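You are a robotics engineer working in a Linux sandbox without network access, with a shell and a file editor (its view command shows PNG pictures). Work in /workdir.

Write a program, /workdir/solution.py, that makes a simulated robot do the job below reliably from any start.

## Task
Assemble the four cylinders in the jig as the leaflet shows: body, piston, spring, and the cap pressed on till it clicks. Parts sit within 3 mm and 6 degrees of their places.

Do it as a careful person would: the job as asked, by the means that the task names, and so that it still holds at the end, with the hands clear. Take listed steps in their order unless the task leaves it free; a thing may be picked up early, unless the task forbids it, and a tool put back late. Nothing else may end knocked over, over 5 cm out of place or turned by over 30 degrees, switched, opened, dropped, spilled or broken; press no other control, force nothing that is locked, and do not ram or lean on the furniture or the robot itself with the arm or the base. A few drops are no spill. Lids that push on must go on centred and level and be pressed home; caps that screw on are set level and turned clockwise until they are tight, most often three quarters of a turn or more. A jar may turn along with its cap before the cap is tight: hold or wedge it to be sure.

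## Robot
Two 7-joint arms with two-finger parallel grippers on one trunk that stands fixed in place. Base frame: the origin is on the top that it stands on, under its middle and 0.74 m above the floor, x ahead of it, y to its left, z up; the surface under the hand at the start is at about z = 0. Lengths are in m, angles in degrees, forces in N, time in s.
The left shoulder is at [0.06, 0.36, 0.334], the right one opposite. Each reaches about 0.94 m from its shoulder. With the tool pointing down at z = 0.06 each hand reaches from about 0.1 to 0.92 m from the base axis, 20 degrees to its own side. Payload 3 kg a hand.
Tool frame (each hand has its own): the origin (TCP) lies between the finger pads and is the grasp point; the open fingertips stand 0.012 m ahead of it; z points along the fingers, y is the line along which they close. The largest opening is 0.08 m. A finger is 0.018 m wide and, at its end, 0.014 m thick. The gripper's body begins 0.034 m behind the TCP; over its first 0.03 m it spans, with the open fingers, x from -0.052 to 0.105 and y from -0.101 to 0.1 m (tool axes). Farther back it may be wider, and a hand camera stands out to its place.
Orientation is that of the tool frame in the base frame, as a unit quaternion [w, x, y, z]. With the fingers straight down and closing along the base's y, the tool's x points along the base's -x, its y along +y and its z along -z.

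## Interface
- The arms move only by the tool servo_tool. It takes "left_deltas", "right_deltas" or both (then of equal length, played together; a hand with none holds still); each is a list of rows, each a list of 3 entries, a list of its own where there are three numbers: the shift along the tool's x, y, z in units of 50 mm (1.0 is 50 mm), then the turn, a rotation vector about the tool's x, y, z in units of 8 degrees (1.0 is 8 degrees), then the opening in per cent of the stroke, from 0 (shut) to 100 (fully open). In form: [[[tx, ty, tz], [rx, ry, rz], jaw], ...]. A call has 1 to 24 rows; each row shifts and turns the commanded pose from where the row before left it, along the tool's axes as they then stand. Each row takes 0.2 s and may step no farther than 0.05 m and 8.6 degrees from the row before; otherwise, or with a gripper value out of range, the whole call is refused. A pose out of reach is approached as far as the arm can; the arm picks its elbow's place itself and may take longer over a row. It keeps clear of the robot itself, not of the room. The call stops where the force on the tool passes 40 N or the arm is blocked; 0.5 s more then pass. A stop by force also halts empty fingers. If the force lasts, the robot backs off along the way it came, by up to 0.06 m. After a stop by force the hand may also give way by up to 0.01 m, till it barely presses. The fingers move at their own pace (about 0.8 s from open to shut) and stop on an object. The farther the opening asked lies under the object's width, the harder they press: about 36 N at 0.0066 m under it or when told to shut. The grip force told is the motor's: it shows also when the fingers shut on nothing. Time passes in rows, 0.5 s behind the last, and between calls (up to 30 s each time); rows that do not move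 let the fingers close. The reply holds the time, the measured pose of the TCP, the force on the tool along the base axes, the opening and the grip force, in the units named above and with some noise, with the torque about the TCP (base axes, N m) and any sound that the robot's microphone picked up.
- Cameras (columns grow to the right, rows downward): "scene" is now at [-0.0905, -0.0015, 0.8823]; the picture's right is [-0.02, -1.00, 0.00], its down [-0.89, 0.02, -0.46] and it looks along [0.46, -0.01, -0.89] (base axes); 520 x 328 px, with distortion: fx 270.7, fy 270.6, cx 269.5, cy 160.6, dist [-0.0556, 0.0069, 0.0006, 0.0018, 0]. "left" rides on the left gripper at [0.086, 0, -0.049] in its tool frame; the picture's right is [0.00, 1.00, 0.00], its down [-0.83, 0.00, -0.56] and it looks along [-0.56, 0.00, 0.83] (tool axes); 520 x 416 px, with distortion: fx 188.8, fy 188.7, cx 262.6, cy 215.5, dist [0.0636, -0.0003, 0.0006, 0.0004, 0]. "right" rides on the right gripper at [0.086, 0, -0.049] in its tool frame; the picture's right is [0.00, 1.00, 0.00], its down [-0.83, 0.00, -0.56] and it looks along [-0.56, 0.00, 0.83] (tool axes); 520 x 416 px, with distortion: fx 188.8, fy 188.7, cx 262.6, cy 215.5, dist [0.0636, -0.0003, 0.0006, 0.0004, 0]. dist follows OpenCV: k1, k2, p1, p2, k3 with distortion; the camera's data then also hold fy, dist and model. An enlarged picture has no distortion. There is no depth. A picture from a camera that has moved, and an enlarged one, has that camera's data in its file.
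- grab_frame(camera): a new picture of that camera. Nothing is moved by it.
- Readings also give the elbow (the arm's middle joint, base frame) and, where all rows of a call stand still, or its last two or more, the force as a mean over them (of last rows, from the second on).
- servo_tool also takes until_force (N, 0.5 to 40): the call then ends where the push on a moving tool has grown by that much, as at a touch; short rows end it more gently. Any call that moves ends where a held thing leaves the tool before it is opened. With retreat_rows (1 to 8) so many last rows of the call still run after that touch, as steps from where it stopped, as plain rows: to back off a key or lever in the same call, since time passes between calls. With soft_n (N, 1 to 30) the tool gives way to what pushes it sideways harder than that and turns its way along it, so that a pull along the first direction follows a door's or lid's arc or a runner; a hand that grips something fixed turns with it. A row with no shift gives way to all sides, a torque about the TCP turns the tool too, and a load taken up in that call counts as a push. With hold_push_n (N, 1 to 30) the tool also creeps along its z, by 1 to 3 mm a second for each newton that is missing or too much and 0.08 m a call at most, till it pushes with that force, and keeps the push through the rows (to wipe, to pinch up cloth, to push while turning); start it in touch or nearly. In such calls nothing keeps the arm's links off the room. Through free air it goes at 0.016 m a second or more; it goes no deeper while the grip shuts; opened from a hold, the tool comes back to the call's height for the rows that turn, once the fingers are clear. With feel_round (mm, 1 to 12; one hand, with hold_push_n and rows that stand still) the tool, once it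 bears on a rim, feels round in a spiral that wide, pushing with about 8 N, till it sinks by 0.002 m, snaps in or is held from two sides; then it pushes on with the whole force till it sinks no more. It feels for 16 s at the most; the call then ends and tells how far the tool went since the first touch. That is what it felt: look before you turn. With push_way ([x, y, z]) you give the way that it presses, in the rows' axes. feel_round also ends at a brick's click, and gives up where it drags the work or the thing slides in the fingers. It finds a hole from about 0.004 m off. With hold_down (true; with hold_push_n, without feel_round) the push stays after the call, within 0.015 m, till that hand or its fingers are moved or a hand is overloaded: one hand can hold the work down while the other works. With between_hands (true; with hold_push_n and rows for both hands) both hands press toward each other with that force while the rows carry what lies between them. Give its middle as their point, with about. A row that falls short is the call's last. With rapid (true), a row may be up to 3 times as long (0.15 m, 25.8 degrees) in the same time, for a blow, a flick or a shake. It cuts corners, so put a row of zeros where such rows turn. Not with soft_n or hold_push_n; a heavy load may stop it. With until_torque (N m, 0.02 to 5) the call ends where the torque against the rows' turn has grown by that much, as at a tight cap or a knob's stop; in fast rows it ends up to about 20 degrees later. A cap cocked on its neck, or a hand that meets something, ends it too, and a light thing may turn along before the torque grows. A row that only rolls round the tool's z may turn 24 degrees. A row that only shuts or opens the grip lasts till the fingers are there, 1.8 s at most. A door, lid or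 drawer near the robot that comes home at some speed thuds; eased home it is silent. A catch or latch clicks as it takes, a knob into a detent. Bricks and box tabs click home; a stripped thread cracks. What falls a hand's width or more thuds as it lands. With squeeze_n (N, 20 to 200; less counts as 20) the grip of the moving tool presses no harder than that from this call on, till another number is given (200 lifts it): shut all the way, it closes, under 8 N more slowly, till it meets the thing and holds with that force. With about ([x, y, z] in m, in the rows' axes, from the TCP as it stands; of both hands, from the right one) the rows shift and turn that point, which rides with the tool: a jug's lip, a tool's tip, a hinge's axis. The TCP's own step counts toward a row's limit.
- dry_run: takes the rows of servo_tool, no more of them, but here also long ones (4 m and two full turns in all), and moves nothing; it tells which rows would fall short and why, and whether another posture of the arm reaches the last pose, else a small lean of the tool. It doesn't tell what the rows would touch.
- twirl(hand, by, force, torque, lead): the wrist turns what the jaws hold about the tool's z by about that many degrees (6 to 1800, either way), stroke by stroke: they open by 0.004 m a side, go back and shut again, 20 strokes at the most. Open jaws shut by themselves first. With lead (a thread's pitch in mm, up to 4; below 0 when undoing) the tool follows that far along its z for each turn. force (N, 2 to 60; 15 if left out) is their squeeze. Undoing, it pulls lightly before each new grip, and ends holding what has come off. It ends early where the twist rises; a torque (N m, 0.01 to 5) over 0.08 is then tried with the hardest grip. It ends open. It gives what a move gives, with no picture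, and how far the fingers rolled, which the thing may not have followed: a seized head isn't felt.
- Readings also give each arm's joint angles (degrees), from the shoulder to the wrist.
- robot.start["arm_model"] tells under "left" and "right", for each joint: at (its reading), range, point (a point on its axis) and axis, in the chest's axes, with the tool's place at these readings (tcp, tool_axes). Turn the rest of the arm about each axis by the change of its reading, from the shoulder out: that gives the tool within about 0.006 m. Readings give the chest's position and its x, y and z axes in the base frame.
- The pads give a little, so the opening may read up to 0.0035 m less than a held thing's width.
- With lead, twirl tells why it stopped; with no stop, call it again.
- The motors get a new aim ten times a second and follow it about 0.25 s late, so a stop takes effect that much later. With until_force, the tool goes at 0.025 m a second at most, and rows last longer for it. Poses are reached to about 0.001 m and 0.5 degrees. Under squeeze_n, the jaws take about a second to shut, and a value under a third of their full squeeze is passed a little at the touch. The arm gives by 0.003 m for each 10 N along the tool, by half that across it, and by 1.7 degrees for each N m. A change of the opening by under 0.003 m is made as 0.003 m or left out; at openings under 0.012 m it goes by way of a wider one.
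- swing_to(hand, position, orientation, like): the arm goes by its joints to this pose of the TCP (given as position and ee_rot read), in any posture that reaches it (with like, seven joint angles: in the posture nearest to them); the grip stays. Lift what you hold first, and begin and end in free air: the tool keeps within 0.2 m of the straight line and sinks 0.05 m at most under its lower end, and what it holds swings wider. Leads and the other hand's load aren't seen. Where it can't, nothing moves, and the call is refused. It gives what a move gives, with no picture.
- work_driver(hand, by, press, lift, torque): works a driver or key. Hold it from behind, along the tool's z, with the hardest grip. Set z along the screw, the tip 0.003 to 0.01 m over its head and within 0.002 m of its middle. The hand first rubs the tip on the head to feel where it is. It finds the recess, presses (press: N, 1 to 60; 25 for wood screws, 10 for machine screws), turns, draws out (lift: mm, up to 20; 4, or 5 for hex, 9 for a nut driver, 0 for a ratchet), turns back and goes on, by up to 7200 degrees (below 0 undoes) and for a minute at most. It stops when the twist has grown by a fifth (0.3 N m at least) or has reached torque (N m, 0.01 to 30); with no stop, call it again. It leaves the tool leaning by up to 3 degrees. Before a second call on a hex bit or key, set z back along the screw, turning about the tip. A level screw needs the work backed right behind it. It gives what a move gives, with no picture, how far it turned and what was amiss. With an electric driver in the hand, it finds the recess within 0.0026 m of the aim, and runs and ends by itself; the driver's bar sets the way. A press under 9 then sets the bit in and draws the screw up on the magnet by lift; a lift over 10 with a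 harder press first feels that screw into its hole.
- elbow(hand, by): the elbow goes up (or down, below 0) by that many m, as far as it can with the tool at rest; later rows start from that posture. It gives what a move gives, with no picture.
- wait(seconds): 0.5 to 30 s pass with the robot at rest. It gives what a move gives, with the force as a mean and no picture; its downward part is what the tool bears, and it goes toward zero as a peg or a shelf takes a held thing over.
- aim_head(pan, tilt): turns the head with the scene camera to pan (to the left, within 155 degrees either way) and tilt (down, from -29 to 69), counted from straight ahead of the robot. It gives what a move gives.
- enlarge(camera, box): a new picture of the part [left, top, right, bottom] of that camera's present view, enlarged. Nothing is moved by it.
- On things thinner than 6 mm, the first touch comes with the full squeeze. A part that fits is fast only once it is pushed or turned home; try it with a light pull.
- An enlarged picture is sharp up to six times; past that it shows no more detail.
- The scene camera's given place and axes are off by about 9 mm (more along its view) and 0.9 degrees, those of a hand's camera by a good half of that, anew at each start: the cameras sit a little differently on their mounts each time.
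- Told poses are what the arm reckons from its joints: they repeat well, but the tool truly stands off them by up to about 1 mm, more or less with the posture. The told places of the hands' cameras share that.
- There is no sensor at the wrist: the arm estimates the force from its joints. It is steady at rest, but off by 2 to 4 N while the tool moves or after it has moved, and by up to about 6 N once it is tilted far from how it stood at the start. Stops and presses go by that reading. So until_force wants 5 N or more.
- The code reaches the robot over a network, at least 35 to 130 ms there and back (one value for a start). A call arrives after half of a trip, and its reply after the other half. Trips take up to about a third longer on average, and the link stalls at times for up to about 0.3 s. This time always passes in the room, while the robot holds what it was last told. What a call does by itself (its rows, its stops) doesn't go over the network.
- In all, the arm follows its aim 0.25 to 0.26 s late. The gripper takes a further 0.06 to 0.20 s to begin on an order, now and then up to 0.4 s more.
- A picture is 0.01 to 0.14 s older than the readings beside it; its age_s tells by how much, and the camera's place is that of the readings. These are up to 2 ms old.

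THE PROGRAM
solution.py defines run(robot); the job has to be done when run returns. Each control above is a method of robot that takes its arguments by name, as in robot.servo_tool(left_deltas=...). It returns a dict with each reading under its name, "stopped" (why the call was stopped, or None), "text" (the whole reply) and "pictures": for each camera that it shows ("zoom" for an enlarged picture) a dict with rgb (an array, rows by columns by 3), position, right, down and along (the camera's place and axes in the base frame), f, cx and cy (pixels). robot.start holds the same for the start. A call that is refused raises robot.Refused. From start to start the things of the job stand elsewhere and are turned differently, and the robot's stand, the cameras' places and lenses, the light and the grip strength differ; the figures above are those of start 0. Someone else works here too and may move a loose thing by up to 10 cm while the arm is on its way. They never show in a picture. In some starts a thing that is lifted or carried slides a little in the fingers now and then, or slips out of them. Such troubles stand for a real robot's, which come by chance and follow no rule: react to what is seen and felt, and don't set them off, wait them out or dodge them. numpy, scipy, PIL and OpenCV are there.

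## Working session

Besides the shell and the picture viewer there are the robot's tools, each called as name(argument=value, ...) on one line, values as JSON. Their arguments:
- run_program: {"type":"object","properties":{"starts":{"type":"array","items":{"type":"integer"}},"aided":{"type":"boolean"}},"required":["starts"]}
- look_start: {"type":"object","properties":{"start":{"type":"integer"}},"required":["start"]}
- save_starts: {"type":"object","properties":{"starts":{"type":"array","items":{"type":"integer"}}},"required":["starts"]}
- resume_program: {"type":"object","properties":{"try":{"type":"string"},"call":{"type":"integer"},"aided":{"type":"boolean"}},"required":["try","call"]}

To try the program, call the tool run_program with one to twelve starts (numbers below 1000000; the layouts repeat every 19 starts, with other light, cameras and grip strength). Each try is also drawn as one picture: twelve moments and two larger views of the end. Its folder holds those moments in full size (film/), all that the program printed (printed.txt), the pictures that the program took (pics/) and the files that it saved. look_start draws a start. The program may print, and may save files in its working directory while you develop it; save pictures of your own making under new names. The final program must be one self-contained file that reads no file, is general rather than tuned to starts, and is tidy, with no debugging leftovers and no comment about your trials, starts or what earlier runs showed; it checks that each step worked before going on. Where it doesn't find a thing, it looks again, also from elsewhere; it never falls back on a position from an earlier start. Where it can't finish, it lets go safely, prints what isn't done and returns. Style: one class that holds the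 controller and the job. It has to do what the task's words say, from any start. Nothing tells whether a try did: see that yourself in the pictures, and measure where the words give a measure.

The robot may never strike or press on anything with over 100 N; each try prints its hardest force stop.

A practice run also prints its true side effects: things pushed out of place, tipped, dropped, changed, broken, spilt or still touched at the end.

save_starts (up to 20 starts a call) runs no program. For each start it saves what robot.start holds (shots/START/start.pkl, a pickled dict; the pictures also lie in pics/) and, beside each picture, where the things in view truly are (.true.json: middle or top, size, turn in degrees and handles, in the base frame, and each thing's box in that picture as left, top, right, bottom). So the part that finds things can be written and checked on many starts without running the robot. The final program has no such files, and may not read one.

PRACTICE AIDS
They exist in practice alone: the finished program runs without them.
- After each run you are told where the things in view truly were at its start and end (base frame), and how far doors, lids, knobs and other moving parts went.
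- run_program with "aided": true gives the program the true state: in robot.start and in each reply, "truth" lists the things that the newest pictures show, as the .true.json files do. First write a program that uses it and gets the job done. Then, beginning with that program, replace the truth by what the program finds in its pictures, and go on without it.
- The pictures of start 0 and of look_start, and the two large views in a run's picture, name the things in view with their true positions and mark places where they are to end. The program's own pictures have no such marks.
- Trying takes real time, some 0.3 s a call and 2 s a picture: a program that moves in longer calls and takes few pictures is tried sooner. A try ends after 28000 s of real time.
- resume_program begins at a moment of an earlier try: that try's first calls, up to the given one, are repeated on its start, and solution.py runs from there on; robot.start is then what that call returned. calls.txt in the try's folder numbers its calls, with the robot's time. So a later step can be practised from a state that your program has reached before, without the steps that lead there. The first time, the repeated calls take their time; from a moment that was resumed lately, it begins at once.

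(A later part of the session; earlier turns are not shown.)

```bash
cd /workdir && ls && ls src dev runs && wc -l src/*.py && cat build.sh && cat src/00_head.py src/10_geom.py src/12_map.py
```

```text
__pycache__
ba.py
build.sh
cache
cache.py
cam.py
core.py
dev
dl.py
kin.py
mont.py
pics
rl.py
runs
seat.py
shots
solution.py
src
src_old3
start0
t1.py
t10.py
t11.py
t12.py
t13.py
t14.py
t15.py
t16.py
t17.py
t18.py
t19.py
t2.py
t20.py
t21.py
t22.py
t23.py
t24.py
t25.py
t26.py
t27.py
t3.py
t4.py
t5.py
t6.py
t7.py
t8.py
t9.py
v
xlib.py
dev:
feel.py
log.py
manip1.py
survey1.py
survey2.py
trace.py

runs:
002_start1
003_start0
004_start0
005_start0
006_start0
007_start0
008_start0
009_start0
010_start0
010_start2
011_start0
011_start1
011_start2
011_start3
012_start1
012_start9
013_start0
013_start1
013_start2
013_start3
013_start4
013_start5
013_start6
013_start7
013_start8
013_start9
014_start10
014_start11
014_start12
014_start13
014_start14
014_start15
014_start16
014_start17
014_start18
015_start0
016_start0
016_start2
016_start3
016_start7
017_start7
018_start7

src:
00_head.py
10_geom.py
12_map.py
14_shapes.py
15_fit.py
16_find.py
17_grasp.py
20_motion.py
30_travel.py
40_calib.py
50_search.py
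60_handle.py
70_job.py
   80 src/00_head.py
  193 src/10_geom.py
   93 src/12_map.py
  174 src/14_shapes.py
   33 src/15_fit.py
  111 src/16_find.py
   37 src/17_grasp.py
  161 src/20_motion.py
  103 src/30_travel.py
   58 src/40_calib.py
  112 src/50_search.py
  176 src/60_handle.py
   40 src/70_job.py
 1371 total
#!/bin/bash
cd /workdir; cat src/*.py > core.py
if [ -n "$1" ]; then cat core.py dev/log.py dev/$1.py > solution.py; else cp core.py solution.py; fi
python3 -m py_compile solution.py
"""Assembles four pneumatic cylinders in their jig: bodies, pistons, springs, caps."""
import functools
import heapq
import itertools
from types import SimpleNamespace

import cv2
import numpy as np
from scipy import ndimage
from scipy.optimize import least_squares, minimize
from scipy.spatial.transform import Rotation

HANDS = ("left", "right")
UP = np.array([0.0, 0.0, 1.0])
STROKE = 0.08
CAMERA_ON_TOOL = np.array([0.086, 0.0, -0.049])
CAMERA_AXES = Rotation.from_euler("YZ", [-34.21, 90], degrees=True).as_matrix()

# Directions in colour space; the cameras draw brightness more sharply than hue.
YELLOW = np.array([0.0, 1.0, -1.0])
GREY = np.array([0.3, 0.59, 0.11], np.float32)
EDGE_COLOURS = np.array([GREY, [0.15, -0.15, 0], [-0.075, -0.075, 0.15]]).T

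# The jig, in the frame of its label strip: x toward the seats, y along their row.
STRIP_HEIGHT = 0.014
SEAT_PITCH = 0.068
SEAT_BEHIND_STRIP = 0.0365
STRIP_SIZE = (0.016, 0.250)
LABEL_SIZE = (0.011, 0.032)
PLATE_MIDDLE, PLATE_SIZE, PLATE_HEIGHT = (0.032, 0, 0), (0.083, 0.281), 0.019

# Sections of the round things as (radius, height) in mm, counterclockwise.
BODY_OUTSIDE = [(0, 0), (20, 0.3), (20, 24.4), (19.4, 25), (15.7, 25), (14.85, 24.2)]
ROD = [(4, 4.6), (4, 36), (2.75, 39), (0, 39)]
SECTIONS = {
    "narrow body": BODY_OUTSIDE + [(14.85, 22), (12.7, 22), (11.85, 20.5), (11.85, 3), (0, 3)],
    "wide body": BODY_OUTSIDE + [(14.85, 3), (0, 3)],
    "small piston": [(0, 0), (11.5, 0.3), (11.5, 4.6)] + ROD,
    "large piston": [(0, 0), (14.5, 0.3), (14.5, 4.6)] + ROD,
    "spring": [(5.5, 0), (7, 0), (7, 14), (5.5, 14)],
    "cap": [(4.5, 0), (14.6, 0), (14.6, 2), (20, 2), (20, 11.4), (19.3, 12), (4.5, 12)],
    "seat": [(25.5, 0), (25.5, 5), (22.8, 5), (20.7, 3), (20.7, 0)]}

# The parts: section, colour, a spot on the face that shows it (radius, height), the height of the grip,
# the width there, and the tilts at which it can lie.
PARTS = {
    "black body": ("narrow body", "black", (0.0175, 0.025), 0.022, 0.040, (90, 180)),
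    "red body": ("wide body", "red", (0.0175, 0.025), 0.022, 0.040, (90, 180)),
    "silver body": ("wide body", "silver", (0.0175, 0.025), 0.022, 0.040, (90, 180)),
    "cap": ("cap", "blue", (0.012, 0.012), 0.0105, 0.040, (180,)),
    "silver piston": ("small piston", "silver", (0.008, 0.0046), 0.032, 0.008, (103,)),
    "black piston": ("large piston", "black", (0.010, 0.0046), 0.032, 0.008, (108,)),
    "spring": ("spring", "silver", (0.0062, 0.0135), 0.007, 0.014, (90,))}
COIL_PITCH = 0.0026

# Body, piston, spring and cap: the height of the part's foot where it can first touch, and where it is let go.
STEPS = [(0.019, 0.014), (0.039, 0.017), (0.056, 0.040), (0.056, 0.037)]
SPRING_AT_REST = 0.0216

# The tilts at which the hand can work just over the bench.
TILT_RANGE = (-22, 46)

# Room (degrees) that each joint should keep from the ends of its range.
JOINT_ROOM = np.radians([20, 15, 20, 9, 18, 15, 25])
JOINT_LEAST_ROOM = np.radians([8, 8, 8, 3, 6, 6, 8])
PARKED = np.radians([0, -22, 0, 108, 0, 94, 0])

# Views of the label strip for calibrating a hand camera: roll, tilt, distance and shift of the aim.
CALIBRATION_STANDS = [(0, 30, 0.2, (0, -0.08)), (0, 20, 0.17, (0, 0.09)), (-60, 0, 0.14, (0.04, 0.05)),
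                      (0, -10, 0.11, (0.04, 0)), (60, 0, 0.14, (0.02, -0.04)), (120, 0, 0.14, (0, 0.04))]

# The map of heights: its corner, its cells' size and number.
MAP_CORNER, MAP_CELL, MAP_SHAPE = np.array([-0.4, -1.1]), 0.0025, (600, 880)
FOOT_RADIUS = 0.113
STATION_HALF_WIDTH = 0.6
TRAY_FLOOR, TRAY_RIM, CHUTE_FLOOR, TALLEST = 0.004, 0.011, 0.028, 0.27

# The hand as boxes (low and high corner) in the tool frame: body, side block, camera, wrist.
HAND_BOXES = [((-0.022, -0.102, -0.12), (0.022, 0.102, -0.034)), ((-0.053, -0.016, -0.085), (-0.02, 0.016, -0.043)),
              ((0.07, -0.013, -0.082), (0.106, 0.013, -0.047)), ((-0.045, -0.045, -0.22), (0.045, 0.045, -0.105))]


def unit(vector):
    return vector / np.maximum(np.linalg.norm(vector, axis=-1, keepdims=True), 1e-12)


def turned(rotvec):
    return cv2.Rodrigues(np.asarray(rotvec, float))[0]


def turn_between(first, second):
    """The rotation vector, in the first's axes, that leads to the second orientation."""
    return Rotation.from_matrix(first.T @ second).as_rotvec()


def wrapped(angle):
    return (angle + np.pi) % (2 * np.pi) - np.pi


def heading(degrees):
    return np.array([np.cos(np.radians(degrees)), np.sin(np.radians(degrees)), 0.0])


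def azimuth(vector):
    return np.degrees(np.arctan2(vector[1], vector[0]))


def tool_axes(yaw, tilt=0.0):
    """Fingers down with the camera looking toward yaw; a tilt above 0 raises the camera's side."""
    return turned(UP * np.radians(yaw)) @ np.diag([-1.0, 1.0, -1.0]) @ turned([0, np.radians(tilt), 0])


def make_view(picture, mount=np.zeros(6)):
    """A picture with its camera model; mount is the camera's true place in its told frame."""
    u, _, vt = np.linalg.svd(np.array([picture["right"], picture["down"], picture["along"]], float).T)
    view = SimpleNamespace(
        rgb=np.asarray(picture["rgb"], np.float32), told_axes=u @ vt,
        told_place=np.array(picture["position"], float),
        focal=np.array([picture["f"], picture.get("fy", picture["f"])], float),
        centre=np.array([picture["cx"], picture["cy"]], float),
        dist=np.array(picture.get("dist", np.zeros(5)), float), fields={}, screens=[])
    view.smooth = cv2.GaussianBlur(view.rgb, (0, 0), 0.7)
    return remount(view, mount)


def remount(view, mount):
    view.axes = view.told_axes @ turned(mount[3:])
    view.place = view.told_place + view.told_axes @ mount[:3]
    return view


def project(view, points):
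    local = (np.asarray(points) - view.place) @ view.axes
    depth = np.maximum(local[..., 2], 1e-4)
    x, y = np.clip(local[..., 0] / depth, -2.2, 2.2), np.clip(local[..., 1] / depth, -2.2, 2.2)
    k1, k2, p1, p2, k3 = view.dist
    r2 = x * x + y * y
    gain = 1 + r2 * (k1 + r2 * (k2 + r2 * k3))
    lens = [x * gain + 2 * p1 * x * y + p2 * (r2 + 2 * x * x), y * gain + p1 * (r2 + 2 * y * y) + 2 * p2 * x * y]
    return np.stack(lens, -1) * view.focal + view.centre


def in_picture(view, pixels, border=2):
    height, width = view.rgb.shape[:2]
    return np.all((pixels >= border) & (pixels <= np.array([width, height]) - 1 - border), -1)


def sample(image, pixels):
    pixels = pixels.astype(np.float32)
    return cv2.remap(image, pixels[..., 0], pixels[..., 1], cv2.INTER_LINEAR, borderMode=cv2.BORDER_REPLICATE)


def level_grid(low, high, z, step):
    x, y = np.meshgrid(np.arange(low[0], high[0], step), np.arange(low[1], high[1], step), indexing="ij")
    return np.stack([x, y, np.full_like(x, z)], -1)


def seek_edges(view, points, tangents, reach, colour=None):
    """The strongest step across each model edge, in any colour or toward the given one: pixel, normal, strength."""
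    pixels = project(view, points)
    along = unit(project(view, points + 1e-4 * tangents) - pixels)
    normals = np.stack([-along[:, 1], along[:, 0]], 1)
    offsets = np.arange(-reach - 1.5, reach + 1.6, 0.5)
    profile = sample(view.smooth, pixels[:, None] + offsets[None, :, None] * normals[:, None])
    step = profile[:, 2:] - profile[:, :-2]
    step = np.linalg.norm(step @ EDGE_COLOURS, axis=2) if colour is None else np.maximum(step @ colour, 0)
    before, here, after, offsets = step[:, :-2], step[:, 1:-1], step[:, 2:], offsets[2:-2]
    peaks = np.where((here >= before) & (here > after), here, 0)
    best = np.argmax(peaks * np.exp(-0.5 * (offsets / reach) ** 2), 1)
    a, b, c, strength = (values[np.arange(len(points)), best] for values in (before, here, after, peaks))
    shift = offsets[best] + 0.25 * np.clip((a - c) / np.minimum(a - 2 * b + c, -1e-6), -1, 1)
    return pixels + shift[:, None] * normals, normals, strength * in_picture(view, pixels, 4)


def edge_misses(view, points, found):
    pixels, normals, strength = found
    return np.sum((project(view, points) - pixels) * normals, 1)[strength > 0]


def label_middles():
    return np.array([[0.0, (1.5 - k) * SEAT_PITCH, 0.0] for k in range(4)])


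def strip_edges():
    """Points and tangents along the outlines of the strip and its labels, with yellow on the same side of all."""
    points, tangents = [], []
    for middle, size, count, way in [(np.zeros(3), STRIP_SIZE, 30, -1)] + [(m, LABEL_SIZE, 10, 1) for m in label_middles()]:
        for side in (-1, 1):
            points += [middle + [side * size[0] / 2, t * size[1], 0] for t in np.linspace(-0.4, 0.4, count)]
            points += [middle + [t * size[0], side * size[1] / 2, 0] for t in np.linspace(-0.3, 0.3, 8)]
            tangents += [[0.0, side * way, 0.0]] * count + [[-side * way, 0.0, 0.0]] * 8
    return np.array(points), np.array(tangents)


def on_jig(jig, points):
    """Jig-frame points in the base frame; jig is the strip's x, y, z and turn."""
    return np.asarray(points) @ turned(UP * jig[3]).T + jig[:3]


def match_strip(view, low, high, turns, step):
    """The best pose of the yellow strip between two corners of the bench, and its score."""
    grid = level_grid(np.array(low) - 0.14, np.array(high) + 0.14, STRIP_HEIGHT, step)
    pixels = project(view, grid)
    red, green, blue = np.moveaxis(sample(view.smooth, pixels) + 8, -1, 0)
    yellow = (np.clip((np.minimum(red, 1.3 * green) - blue) / red, 0, 1) * in_picture(view, pixels)).astype(np.float32)
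    half = int(0.14 / step)
    around = np.stack(np.meshgrid(*[np.arange(-half, half + 1) * step] * 2, indexing="ij"), -1)
    best = (-1.0, None)
    for turn in turns:
        across, along = np.moveaxis(around @ turned(UP * turn)[:2, :2], -1, 0)
        strip = (abs(across) < STRIP_SIZE[0] / 2) & (abs(along) < STRIP_SIZE[1] / 2)
        labels = (abs(across) < LABEL_SIZE[0] / 2) & (abs(along % SEAT_PITCH - SEAT_PITCH / 2) < LABEL_SIZE[1] / 2)
        plain = strip & ~labels
        rest = (abs(across) < STRIP_SIZE[0]) & (abs(along) < STRIP_SIZE[1] / 2 + 0.008) & ~plain
        scores = cv2.matchTemplate(yellow, np.float32(plain / plain.sum() - rest / rest.sum()), cv2.TM_CCORR)
        row, column = np.unravel_index(np.argmax(scores), scores.shape)
        if scores[row, column] > best[0]:
            best = (scores[row, column], np.append(grid[row + half, column + half], turn))
    return best


def between(start, end, step, turn_step):
    """Evenly spaced poses after start, up to end, at most step (m) and turn_step (degrees) apart."""
    shift, turn = end[0] - start[0], turn_between(start[1], end[1])
    count = int(np.ceil(max(np.linalg.norm(shift) / step, np.degrees(np.linalg.norm(turn)) / turn_step, 1)))
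    return [(start[0] + shift * k / count, start[1] @ turned(turn * k / count)) for k in range(1, count + 1)]


def box_skin(low, high, step):
    """Points on the faces of a box."""
    counts = np.ceil((np.array(high) - low) / step).astype(int) + 1
    cells = np.indices(counts).reshape(3, -1).T
    cells = cells[((cells == 0) | (cells == counts - 1)).any(1)]
    return low + cells / (counts - 1) * (np.array(high) - low)


def finger_skin(opening):
    """Points on both fingers in the tool frame."""
    half = opening / 2
    finger = np.vstack([box_skin((-0.009, half, -0.008), (0.009, half + 0.014, 0.012), 0.004),
                        box_skin((-0.011, half + 0.006, -0.034), (0.011, half + 0.024, -0.016), 0.006)])
    return np.vstack([finger, finger * [1, -1, 1]])


def map_cells(points):
    cells = np.clip(np.rint((points[..., :2] - MAP_CORNER) / MAP_CELL).astype(int), 0, np.array(MAP_SHAPE) - 1)
    return cells[..., 0], cells[..., 1]


def map_places():
    return np.dstack([MAP_CORNER + np.moveaxis(np.indices(MAP_SHAPE), 0, -1) * MAP_CELL, np.zeros(MAP_SHAPE)])


def with_slopes(heights):
    """Heights with a steep skirt around them, so that room beside a thing counts as room above it."""
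    rings = heights.astype(np.float32)
    sloped = rings.copy()
    for k in range(1, 7):
        shape = cv2.MORPH_CROSS if k % 2 else cv2.MORPH_RECT
        rings = cv2.dilate(rings, cv2.getStructuringElement(shape, (3, 3)))
        sloped = np.maximum(sloped, np.minimum(rings - 2 * k * MAP_CELL, rings * (1 - (k / 7) ** 2)))
    return sloped


def box_around(view, points):
    """The part of a picture that shows these points, no smaller than is sharp when enlarged."""
    size = np.array(view.rgb.shape[1::-1])
    pixels = project(view, points).reshape(-1, 2)
    low, high = np.clip(pixels.min(0), 0, size), np.clip(pixels.max(0), 0, size)
    span = np.maximum(high - low, 0.6 * (high - low).max())
    span = np.minimum(np.maximum(span, size / 6), size)
    low = np.clip((low + high - span) / 2, 0, size - span)
    return np.r_[low, low + span]


def hue(rgb):
    red, green, blue = np.moveaxis(np.log(rgb + 6), -1, 0)
    return np.stack([blue - red, green - (red + blue) / 2], -1)


def beside_hand(view, pixels):
    """Which pixels of a hand camera's whole picture the open hand leaves free."""
    column, row = np.moveaxis((pixels - view.centre) / view.focal, -1, 0)
    return in_picture(view, pixels) & ((row < 0.25) | ((abs(column) < 0.33) & (row < 0.84)))


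def bench_hue(views, jig):
    """The hue of the bare bench, taken in front of the jig."""
    grid = on_jig(jig, level_grid((-0.1, -0.12), (-0.03, 0.12), -jig[2], 0.01))
    hues = [sample(hue(view.smooth), project(view, grid))[beside_hand(view, project(view, grid))] for view in views]
    return np.median(np.vstack(hues), 0)


def bare_cells(view, usual):
    """The map's cells that a view shows as bare bench, and those that it covers at all."""
    hues = hue(cv2.GaussianBlur(view.rgb, (0, 0), 1.0))
    for _ in range(3):
        alike = hues[np.linalg.norm(hues - usual, axis=2) < 0.07]
        usual = alike.mean(0) if len(alike) else usual
    bare = np.linalg.norm((hues - usual) / [0.1, 0.06], axis=2) < 1
    bare &= (view.smooth.max(2) < 250) & (view.smooth.min(2) > 25)
    bare = cv2.morphologyEx(np.float32(bare), cv2.MORPH_OPEN, np.ones((3, 3)))
    pixels = project(view, map_places())
    return (sample(bare, pixels) > 0.5) & in_picture(view, pixels), beside_hand(view, pixels)


def edge_heights(views, cells, covered, edge, outward):
    """How high things stand along their outlines, by how much of the bench they hide from each view."""
    steps = np.arange(1, 80) * MAP_CELL
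    heights = np.zeros((len(views), len(edge)))
    for height, view, (bare, shown) in zip(heights, views, cells):
        away = (edge - view.place) * [1, 1, 0]
        distance = np.linalg.norm(away, axis=1)
        line = map_cells(edge[:, None] + unit(away)[:, None] * steps[:, None])
        first = np.argmax(bare[line], 1)
        hidden = np.arange(len(steps)) <= first[:, None]
        telling = (abs(distance / view.place[2] - 1) < 0.6) & (np.sum(unit(away)[:, :2] * outward, 1) > 0.5)
        telling &= (shown[line] | ~hidden).all(1) & ((covered[line] & hidden).sum(1) < 3)
        height[:] = telling * view.place[2] * first * MAP_CELL / (distance + steps[first])
    return np.sort(heights, 0)[-2]


def survey_heights(views, hues):
    """The heights of what stands on the bench: flat things as trays, tall ones roofed by a plane, wide ones as boards."""
    cells = [bare_cells(view, usual) for view, usual in zip(views, hues)]
    patches = ndimage.label(np.sum([bare for bare, _ in cells], 0) >= 3)[0]
    covered = (patches == 0) | (np.bincount(patches.ravel())[patches] < 400)
    covered = cv2.morphologyEx(np.uint8(covered), cv2.MORPH_OPEN, cv2.getStructuringElement(cv2.MORPH_ELLIPSE, (11, 11))) > 0
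    depth = ndimage.distance_transform_edt(covered) * MAP_CELL
    heights = np.where(depth > 0.0075, TRAY_FLOOR, TRAY_RIM) * covered
    outline = covered & (depth < 1.5 * MAP_CELL)
    outward = -unit(np.stack(np.gradient(ndimage.gaussian_filter(covered * 1.0, 3)), -1)[outline])
    places, rims = map_places() + UP, np.zeros(MAP_SHAPE)
    rims[outline] = edge_heights(views, cells, covered, map_places()[outline], outward)
    cores, count = ndimage.label(depth > 0.027)
    distance, nearest = ndimage.distance_transform_edt(cores == 0, return_indices=True)
    things = cores[tuple(nearest)] * (covered & (distance * MAP_CELL < 0.04))
    ahead = places[..., 0] - np.maximum.accumulate(np.where(covered, -1, places[..., 0]))
    for thing in (things == k for k in range(1, count + 1)):
        tall = thing & (rims > 0.045)
        if depth[thing].max() > 0.11:
            heights[thing] = np.minimum(0.01 + 2.7 * ahead[thing], TALLEST)
        elif tall.sum() >= 20:
            roof = least_squares(lambda plane: places[tall] @ plane - rims[tall], np.zeros(3), loss="cauchy", f_scale=0.005).x
            heights[thing] = np.clip(1.12 * places[thing] @ roof, 0.04, TALLEST)
    return heights


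def guessed_heights(jig):
    """Heights to keep over before the bench has been surveyed: low things, and taller ones toward the back."""
    behind = map_places()[..., 0] - jig[0] - 0.14
    return np.clip(0.065 + 0.55 * behind, 0.065, TALLEST - 0.01)


def over_plate(jig, points, margin=0.0):
    local = (points - jig[:3]) @ turned(UP * jig[3]) - PLATE_MIDDLE
    return np.all(abs(local[..., :2]) < np.array(PLATE_SIZE) / 2 + margin, -1)


def fenced(heights, jig):
    """Heights with the jig in them and with the station's sides and the head's post as walls."""
    x, y, _ = np.moveaxis(map_places(), -1, 0)
    heights = np.where((x < 0.05) | (np.hypot(x - 0.06, abs(y) - 0.36) < FOOT_RADIUS + 0.01), 0, heights)
    heights = np.maximum(heights, over_plate(jig, map_places()) * PLATE_HEIGHT)
    walls = (abs(y - jig[1]) > STATION_HALF_WIDTH) & (abs(y) > 0.525) | (np.hypot(x + 0.04, y) < 0.07)
    return np.float32(np.where(walls, 2.0, heights))
```

```bash
cd /workdir && cat src/14_shapes.py src/15_fit.py src/16_find.py
```

```text
@functools.cache
def shape_of(section):
    """A round thing's corners in m, and a raster (0.1 mm) of its inside by radius and height."""
    corners = np.array(SECTIONS[section], float)
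    inside = cv2.fillPoly(np.zeros((600, 300), np.uint8), [np.int32(np.rint(corners * 10) + [0, 10])], 1)
    return corners / 1000, cv2.erode(inside, np.ones((5, 5))) > 0


def is_inside(thing, points):
    height = (points - thing.place) @ thing.axis
    radius = np.linalg.norm(points - thing.place - height[..., None] * thing.axis, axis=-1)
    return shape_of(thing.section)[1][np.clip(height * 1e4 + 10, 0, 599).astype(int), np.clip(radius * 1e4, 0, 299).astype(int)]


def is_hidden(things, points, eye):
    rays = points[:, None] + unit(eye - points)[:, None] * np.geomspace(0.0005, 0.06, 48)[:, None]
    return np.any([np.zeros(len(points), bool)] + [is_inside(thing, rays).any(1) for thing in things], 0)


def make_thing(name, place, axis=UP):
    """A part, or a seat, by the middle of its foot and its axis."""
    section, colour, face, grip, width, tilts = PARTS.get(name, (name,) + (None,) * 5)
    return SimpleNamespace(name=name, section=section, colour=colour, face=face, grip=grip, width=width, tilts=tilts,
                           height=round(shape_of(section)[0][:, 1].max(), 3), place=np.array(place, float), axis=unit(axis))


def middle_of(thing):
    return thing.place + thing.axis * thing.height / 2


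def stands(thing):
    return thing.axis[2] > 0.7


def lowest(thing):
    radius, height = shape_of(thing.section)[0].T
    return thing.place[2] + np.min(height * thing.axis[2] - radius * np.hypot(*thing.axis[:2]))


def resting(name, spot, tilt=0, yaw=0):
    """A part that stands or lies with its middle over a spot."""
    thing = make_thing(name, np.zeros(3), UP * np.cos(np.radians(tilt)) + heading(yaw) * np.sin(np.radians(tilt)))
    thing.place = spot - middle_of(thing) * [1, 1, 0] - UP * lowest(thing)
    return thing


def spokes(axis, toward, count):
    """Evenly spread directions across an axis, the first as near to the given one as can be."""
    first = unit(np.cross(np.cross(axis, toward + [1e-5, 2e-5, 0]), axis))
    angles = np.arange(count)[:, None] * 2 * np.pi / count
    return np.cos(angles) * first + np.sin(angles) * np.cross(axis, first)


def skin_of(thing):
    """Points all over a thing."""
    corners, around = shape_of(thing.section)[0], spokes(thing.axis, UP, 72)
    section = np.vstack([np.linspace(a, b, 2 + int(np.linalg.norm(b - a) / 0.002)) for a, b in zip(corners, np.roll(corners, -1, 0))])
    return np.vstack([thing.place + height * thing.axis + radius * around for radius, height in section])


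def outline(things, eye, step=0.002):
    """Points and tangents on the edges and sides of things, as far as they can be seen from the eye."""
    points, tangents = [], []
    for thing in things:
        corners, toward = shape_of(thing.section)[0], eye - middle_of(thing)
        for (radius, height), (next_radius, next_height) in zip(corners, np.roll(corners, -1, 0)):
            ring = spokes(thing.axis, toward, 4 * int(np.ceil(1.5 * radius / step)))
            points.append(thing.place + height * thing.axis + radius * ring)
            tangents.append(np.cross(thing.axis, ring))
            front, side = spokes(thing.axis, toward, 4)[:2]
            if radius == next_radius and next_height > height + 0.003 and toward @ front > radius:
                heights = np.arange(height + step / 2, next_height, step / 2)[:, None]
                cosine = radius / (toward @ front)
                for sine in np.sqrt(1 - cosine ** 2) * np.array([-1, 1]):
                    points.append(thing.place + heights * thing.axis + radius * (cosine * front + sine * side))
                    tangents.append(np.tile(thing.axis, (len(heights), 1)))
    points, tangents = np.vstack(points), np.vstack(tangents)
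    seen = ~is_hidden(things, points, eye)
    return points[seen], tangents[seen]


def slopes(image, blur):
    down, right = np.gradient(cv2.GaussianBlur(image, (0, 0), blur), axis=(0, 1))
    return down, right


def edge_field(rgb, blur):
    """A picture's sharp steps: the doubled angle of their normal, as a vector that nears length 1 with contrast."""
    levels = np.log(rgb + 15) @ EDGE_COLOURS.astype(np.float32)
    down, right = slopes(levels, blur)
    steep, broad = (np.sqrt(np.sum(np.square(pair), (0, 3))) for pair in ((down, right), slopes(levels, 3 * blur + 1)))
    contrast = np.maximum(steep - broad, 0)[..., None] * (3.5 * blur + 1)
    return unit(np.stack([np.sum(right ** 2 - down ** 2, 2), np.sum(2 * right * down, 2)], -1)) * contrast / (contrast + 0.08)


def field_of(view, thing, spread):
    """A view's edges, widened by so many m at a thing's distance."""
    scale = view.focal[0] / max((middle_of(thing) - view.place) @ view.axes[:, 2], 0.03)
    blur, spread = round(max(0.0001 * scale, 0.6), 1), round(max(spread * scale, 0.3), 1)
    if blur not in view.fields:
        view.fields[blur] = np.float32(edge_field(view.rgb, blur))
    if (blur, spread) not in view.fields:
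        field = cv2.GaussianBlur(view.fields[blur], (0, 0), spread) * np.hypot(1, spread / np.hypot(blur, 0.5))
        view.fields[blur, spread] = np.float32(field / np.maximum(np.linalg.norm(field, axis=2, keepdims=True), 1))
    return view.fields[blur, spread]


def pattern_of(view, things):
    """The points of things' outline that a view shows, and weights that rate a field there from 0 to 1."""
    points, tangents = outline(things, view.place)
    pixels = project(view, points)
    used = in_picture(view, pixels) & ~is_hidden(view.screens, points, view.place)
    along, across = unit(project(view, points + 1e-4 * tangents) - pixels)[used].T
    return points[used], np.stack([across ** 2 - along ** 2, -2 * along * across], -1) / max(used.sum(), len(used) / 2, 1)


def match_map(view, things, reach, step):
    """How well each thing fits a view when shifted over a level square: the shifts, and a map of scores for each."""
    first = things[0]
    middle = first.place + first.axis * first.face[1] if first.face and stands(first) else middle_of(first)
    half, count = int(0.045 / step), int(reach / step)
    offsets = np.arange(-count - half, count + half + 1) * step
    shifts = np.stack(np.broadcast_arrays(offsets[None, :], offsets[:, None], 0), -1)
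    pixels = project(view, middle + shifts)
    field = sample(field_of(view, first, 0.6 * step), pixels) * in_picture(view, pixels)[..., None]
    maps = []
    for thing in things:
        points, weights = pattern_of(view, [thing])
        rays = points - view.place
        on_level = view.place + rays * (middle[2] - view.place[2]) / np.minimum(rays[:, 2:], -1e-3)
        cells = np.clip(np.rint((on_level - middle)[:, :2] / step).astype(int) + half, 0, 2 * half)
        pattern = np.zeros((2 * half + 1, 2 * half + 1, 2), np.float32)
        np.add.at(pattern, (cells[:, 1], cells[:, 0]), weights)
        maps.append(cv2.matchTemplate(field, pattern, cv2.TM_CCORR))
    return shifts[half:-half, half:-half], np.array(maps)


def scorer(views, things, spread):
    """A function of a shift and a turn of things that tells how well their outline then fits each view."""
    pivot = middle_of(things[0])
    patterns = [(view, field_of(view, things[0], spread), *pattern_of(view, things)) for view in views]

    def scores(shift=np.zeros(3), turn=np.zeros(3)):
        rotation = turned(turn).T
        return np.array([np.sum(sample(field, project(view, (points - pivot) @ rotation + pivot + shift)[None]) * weights)
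                         if len(points) else 0.0 for view, field, points, weights in patterns])
    return scores


def carried(thing, place, axes):
    """A thing known in the tool's frame, with the tool at this pose."""
    return make_thing(thing.name, place + axes @ thing.place, axes @ thing.axis)


def in_tool(thing, place, axes):
    return make_thing(thing.name, (thing.place - place) @ axes, thing.axis @ axes)


def moved(things, shift, turn=np.zeros(3)):
    pivot, rotation = middle_of(things[0]), turned(turn)
    return [make_thing(thing.name, pivot + shift + rotation @ (thing.place - pivot), rotation @ thing.axis) for thing in things]


def refine(views, things, ways, blurs=(0.001, 0.0004, 0.00015)):
    """Things moved as one to where they fit the views best; ways are the shifts and turns (six numbers) open to them."""
    for blur in blurs:
        scores = scorer(views, things, blur)
        start = np.vstack([np.zeros(len(ways)), np.eye(len(ways))]) * blur
        best = minimize(lambda x: -scores(*np.split(x @ ways, 2)).sum(), start[0], method="Nelder-Mead",
                        options=dict(initial_simplex=start, xatol=blur / 10, fatol=1.0, maxfev=60 * len(ways))).x
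        things = moved(things, *np.split(best @ ways, 2))
    return things


def fit_mount(views, rough):
    """A camera's true mount and the jig's pose that explain the label strip's edges in all views."""
    points, tangents = strip_edges()
    on_label = (abs(points[:, 0]) < 0.007) & (abs(points[:, 1]) < 0.12)

    def seek(view, jig, reach, colour, used):
        pixels, normals, strength = seek_edges(view, on_jig(jig, points), tangents @ turned(UP * jig[3]).T, reach, colour)
        return pixels, normals, strength * used * (strength > 0.25 * np.percentile(strength, 80))

    seen = []
    for view in views:
        remount(view, np.zeros(6))
        turns = rough[3] + np.radians(np.arange(-6, 7, 2))
        score, jig = match_strip(view, rough[:2] - 0.05, rough[:2] + 0.05, turns, 0.0015)
        if score > 0.1:
            for reach in (10, 5, 2):
                found = seek(view, jig, reach, YELLOW, True)
                jig = least_squares(lambda pose: edge_misses(view, on_jig(pose, points), found), jig,
                                    loss="soft_l1", x_scale=0.001).x
            seen.append((view, seek(view, jig, 1.5, None, on_label)))
    if len(seen) < 4:
        raise RuntimeError("the jig's label strip was not seen often enough")

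    def misses(values):
        edges = on_jig(np.insert(values[6:], 2, STRIP_HEIGHT), points)
        return np.concatenate([edge_misses(remount(view, values[:6]), edges, found) for view, found in seen])

    values = least_squares(misses, np.r_[np.zeros(6), rough[[0, 1, 3]]], loss="soft_l1", f_scale=0.5, x_scale=0.001).x
    if np.percentile(abs(misses(values)), 80) > 1.0:
        raise RuntimeError("the views of the label strip do not agree")
    return values[:6], np.insert(values[6:], 2, STRIP_HEIGHT)


def colour_at(views, points, things=()):
    """The name of the colour that the views show at these points."""
    colours = [np.zeros((1, 3))]
    for view in views:
        pixels = project(view, points)
        shown = in_picture(view, pixels) & ~is_hidden(things, points, view.place)
        colours.append(sample(view.smooth, pixels[None])[0][shown] / np.median(view.rgb @ GREY))
    red, green, blue = colour = np.median(np.vstack(colours), 0)
    if red > 1.5 * max(green, blue):
        return "red"
    if blue > 1.8 * red:
        return "blue"
    return "black" if colour @ GREY < 0.78 else "silver"


def colour_of(views, thing):
    """The colour of a part's face, or of its side if it lies."""
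    corners = shape_of(thing.section)[0]
    radius, height = thing.face if stands(thing) else corners[np.argmax(corners[:, 0])] + [0, 0.002]
    return colour_at(views, thing.place + height * thing.axis + radius * spokes(thing.axis, UP, 48), [thing])


def ring_map(grey, step):
    """How much each cell is the middle of a bright ring of wire: a standing spring from above."""
    grey, scores = cv2.GaussianBlur(grey, (0, 0), 0.0005 / step), 0
    for way in spokes(UP, heading(0), 16)[:, :2]:
        inside, wire, outside = (np.roll(grey, np.rint(way * radius / step).astype(int), (0, 1))
                                 for radius in (0.0032, 0.0062, 0.0092))
        scores = scores + np.tanh(np.maximum(np.minimum(wire - inside, 2 * (wire - outside)) / 0.3, -0.3)) / 16
    return scores


def coil_map(grey, step, axis):
    """How much each cell is the middle of a short run of coils: a spring that lies along this axis."""
    grey = grey - cv2.GaussianBlur(grey, (0, 0), 0.00125 / step)
    phase = np.tensordot(axis[:2], np.indices(grey.shape), 1) * step * 2 * np.pi / COIL_PITCH
    wave = np.hypot(*(cv2.GaussianBlur(np.float32(grey * part(phase)), (0, 0), 0.0015 / step) for part in (np.cos, np.sin)))
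    wave /= wave + 0.02
    around = level_grid((-0.016, -0.016), (0.016 + step / 2,) * 2, 0, step)
    along, across = abs(around @ axis), abs(around @ np.cross(UP, axis))
    inside, beside = np.uint8((along < 0.0045) & (across < 0.003)), np.float32((along < 0.005) & (abs(across - 0.013) < 0.002))
    return cv2.erode(wave, inside) - cv2.filter2D(wave, -1, beside / beside.sum())


def spring_maps(view, springs, reach, step):
    """Like match_map, for springs, whose wire shows no clean outline."""
    shifts = level_grid((-reach - 0.016,) * 2, (reach + 0.016,) * 2, 0, step)
    pixels = project(view, middle_of(springs[0]) + UP * 0.0035 + shifts)
    grey = np.log(sample(view.rgb, pixels).min(2) + 15)
    maps = np.array([ring_map(grey, step) if stands(spring) else coil_map(grey, step, spring.axis) for spring in springs])
    inner = slice(int(0.016 / step), -int(0.016 / step))
    return shifts[inner, inner], (maps * in_picture(view, pixels, 16))[:, inner, inner]


def sightings(view, things, reach, step):
    """Where a view seems to show a part in one of these poses, shifted by up to reach: (score, part), best first."""
    is_spring = things[0].name == "spring"
    shifts, maps = spring_maps(view, things, reach, step / 2) if is_spring else match_map(view, things, reach, step)
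    best, seen = maps.max(0), []
    for row, column in np.argwhere((best == ndimage.maximum_filter(best, 25 if is_spring else 15)) & (best > 0.3)):
        near = np.s_[max(row - 8, 0):row + 9, max(column - 8, 0):column + 9]
        weights = np.maximum(best[near] - 0.8 * best[row, column], 0)
        shift = np.tensordot(weights, shifts[near], 2) / weights.sum()
        seen.append((float(best[row, column]), moved([things[np.argmax(maps[:, row, column])]], shift)[0]))
    return sorted(seen, key=lambda sighting: -sighting[0])


def poses_of(name, spot, tilt):
    """A part over a spot at one tilt, turned every way that looks different."""
    yaws = range(0, 180 if name == "spring" else 360, 15) if tilt % 180 else [0]
    return [resting(name, spot, tilt, yaw) for yaw in yaws]


def free_ways(thing):
    """The shifts, and for a part that lies the turn, that are open to it."""
    return np.vstack([np.eye(6)[:3]] + [np.r_[0, 0, 0, UP / 0.02]] * int(abs(thing.axis[2]) < 0.7))


def gap(first, second):
    return np.linalg.norm((middle_of(first) - middle_of(second))[:2])


def with_things(heights, things):
    heights = heights.copy()
    for points in map(skin_of, things):
        np.maximum.at(heights, map_cells(points), points[:, 2])
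    return with_slopes(heights)


def find_parts(tiles, name, tilt, is_open):
    """The parts of one kind, at one tilt, that overlapping views from above show: (score, part), best first."""
    floors = (0.003, CHUTE_FLOOR) if "body" in name else (0.003,)
    seen = [(score, thing, tile) for tile in tiles for floor in floors
            for score, thing in sightings(tile, poses_of(name, tile.spot + UP * floor, tilt), tile.reach, 0.001) if is_open(thing)]
    seen.sort(key=lambda sighting: -sighting[0])
    found = []
    for _ in range(25):
        if not seen:
            break
        score, thing, first = seen[0]
        seen = [other for other in seen if gap(other[1], thing) > 0.012]
        if name != "spring":
            views = [tile for tile in tiles if in_picture(tile, project(tile, thing.place), 20)]
            views = sorted(views, key=lambda tile: np.linalg.norm(tile.place - thing.place))[:4] or [first]
            thing, = refine(views, [thing], free_ways(thing), (0.001, 0.0005))
            score = scorer(views, [thing], 0.0005)().mean() * (colour_of(views, thing) == thing.colour)
        if score > 0.45 and lowest(thing) > -0.004 and all(gap(thing, other) > 0.012 for _, other in found):
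            found.append((score, thing))
    return sorted(found, key=lambda sighting: -sighting[0])
```

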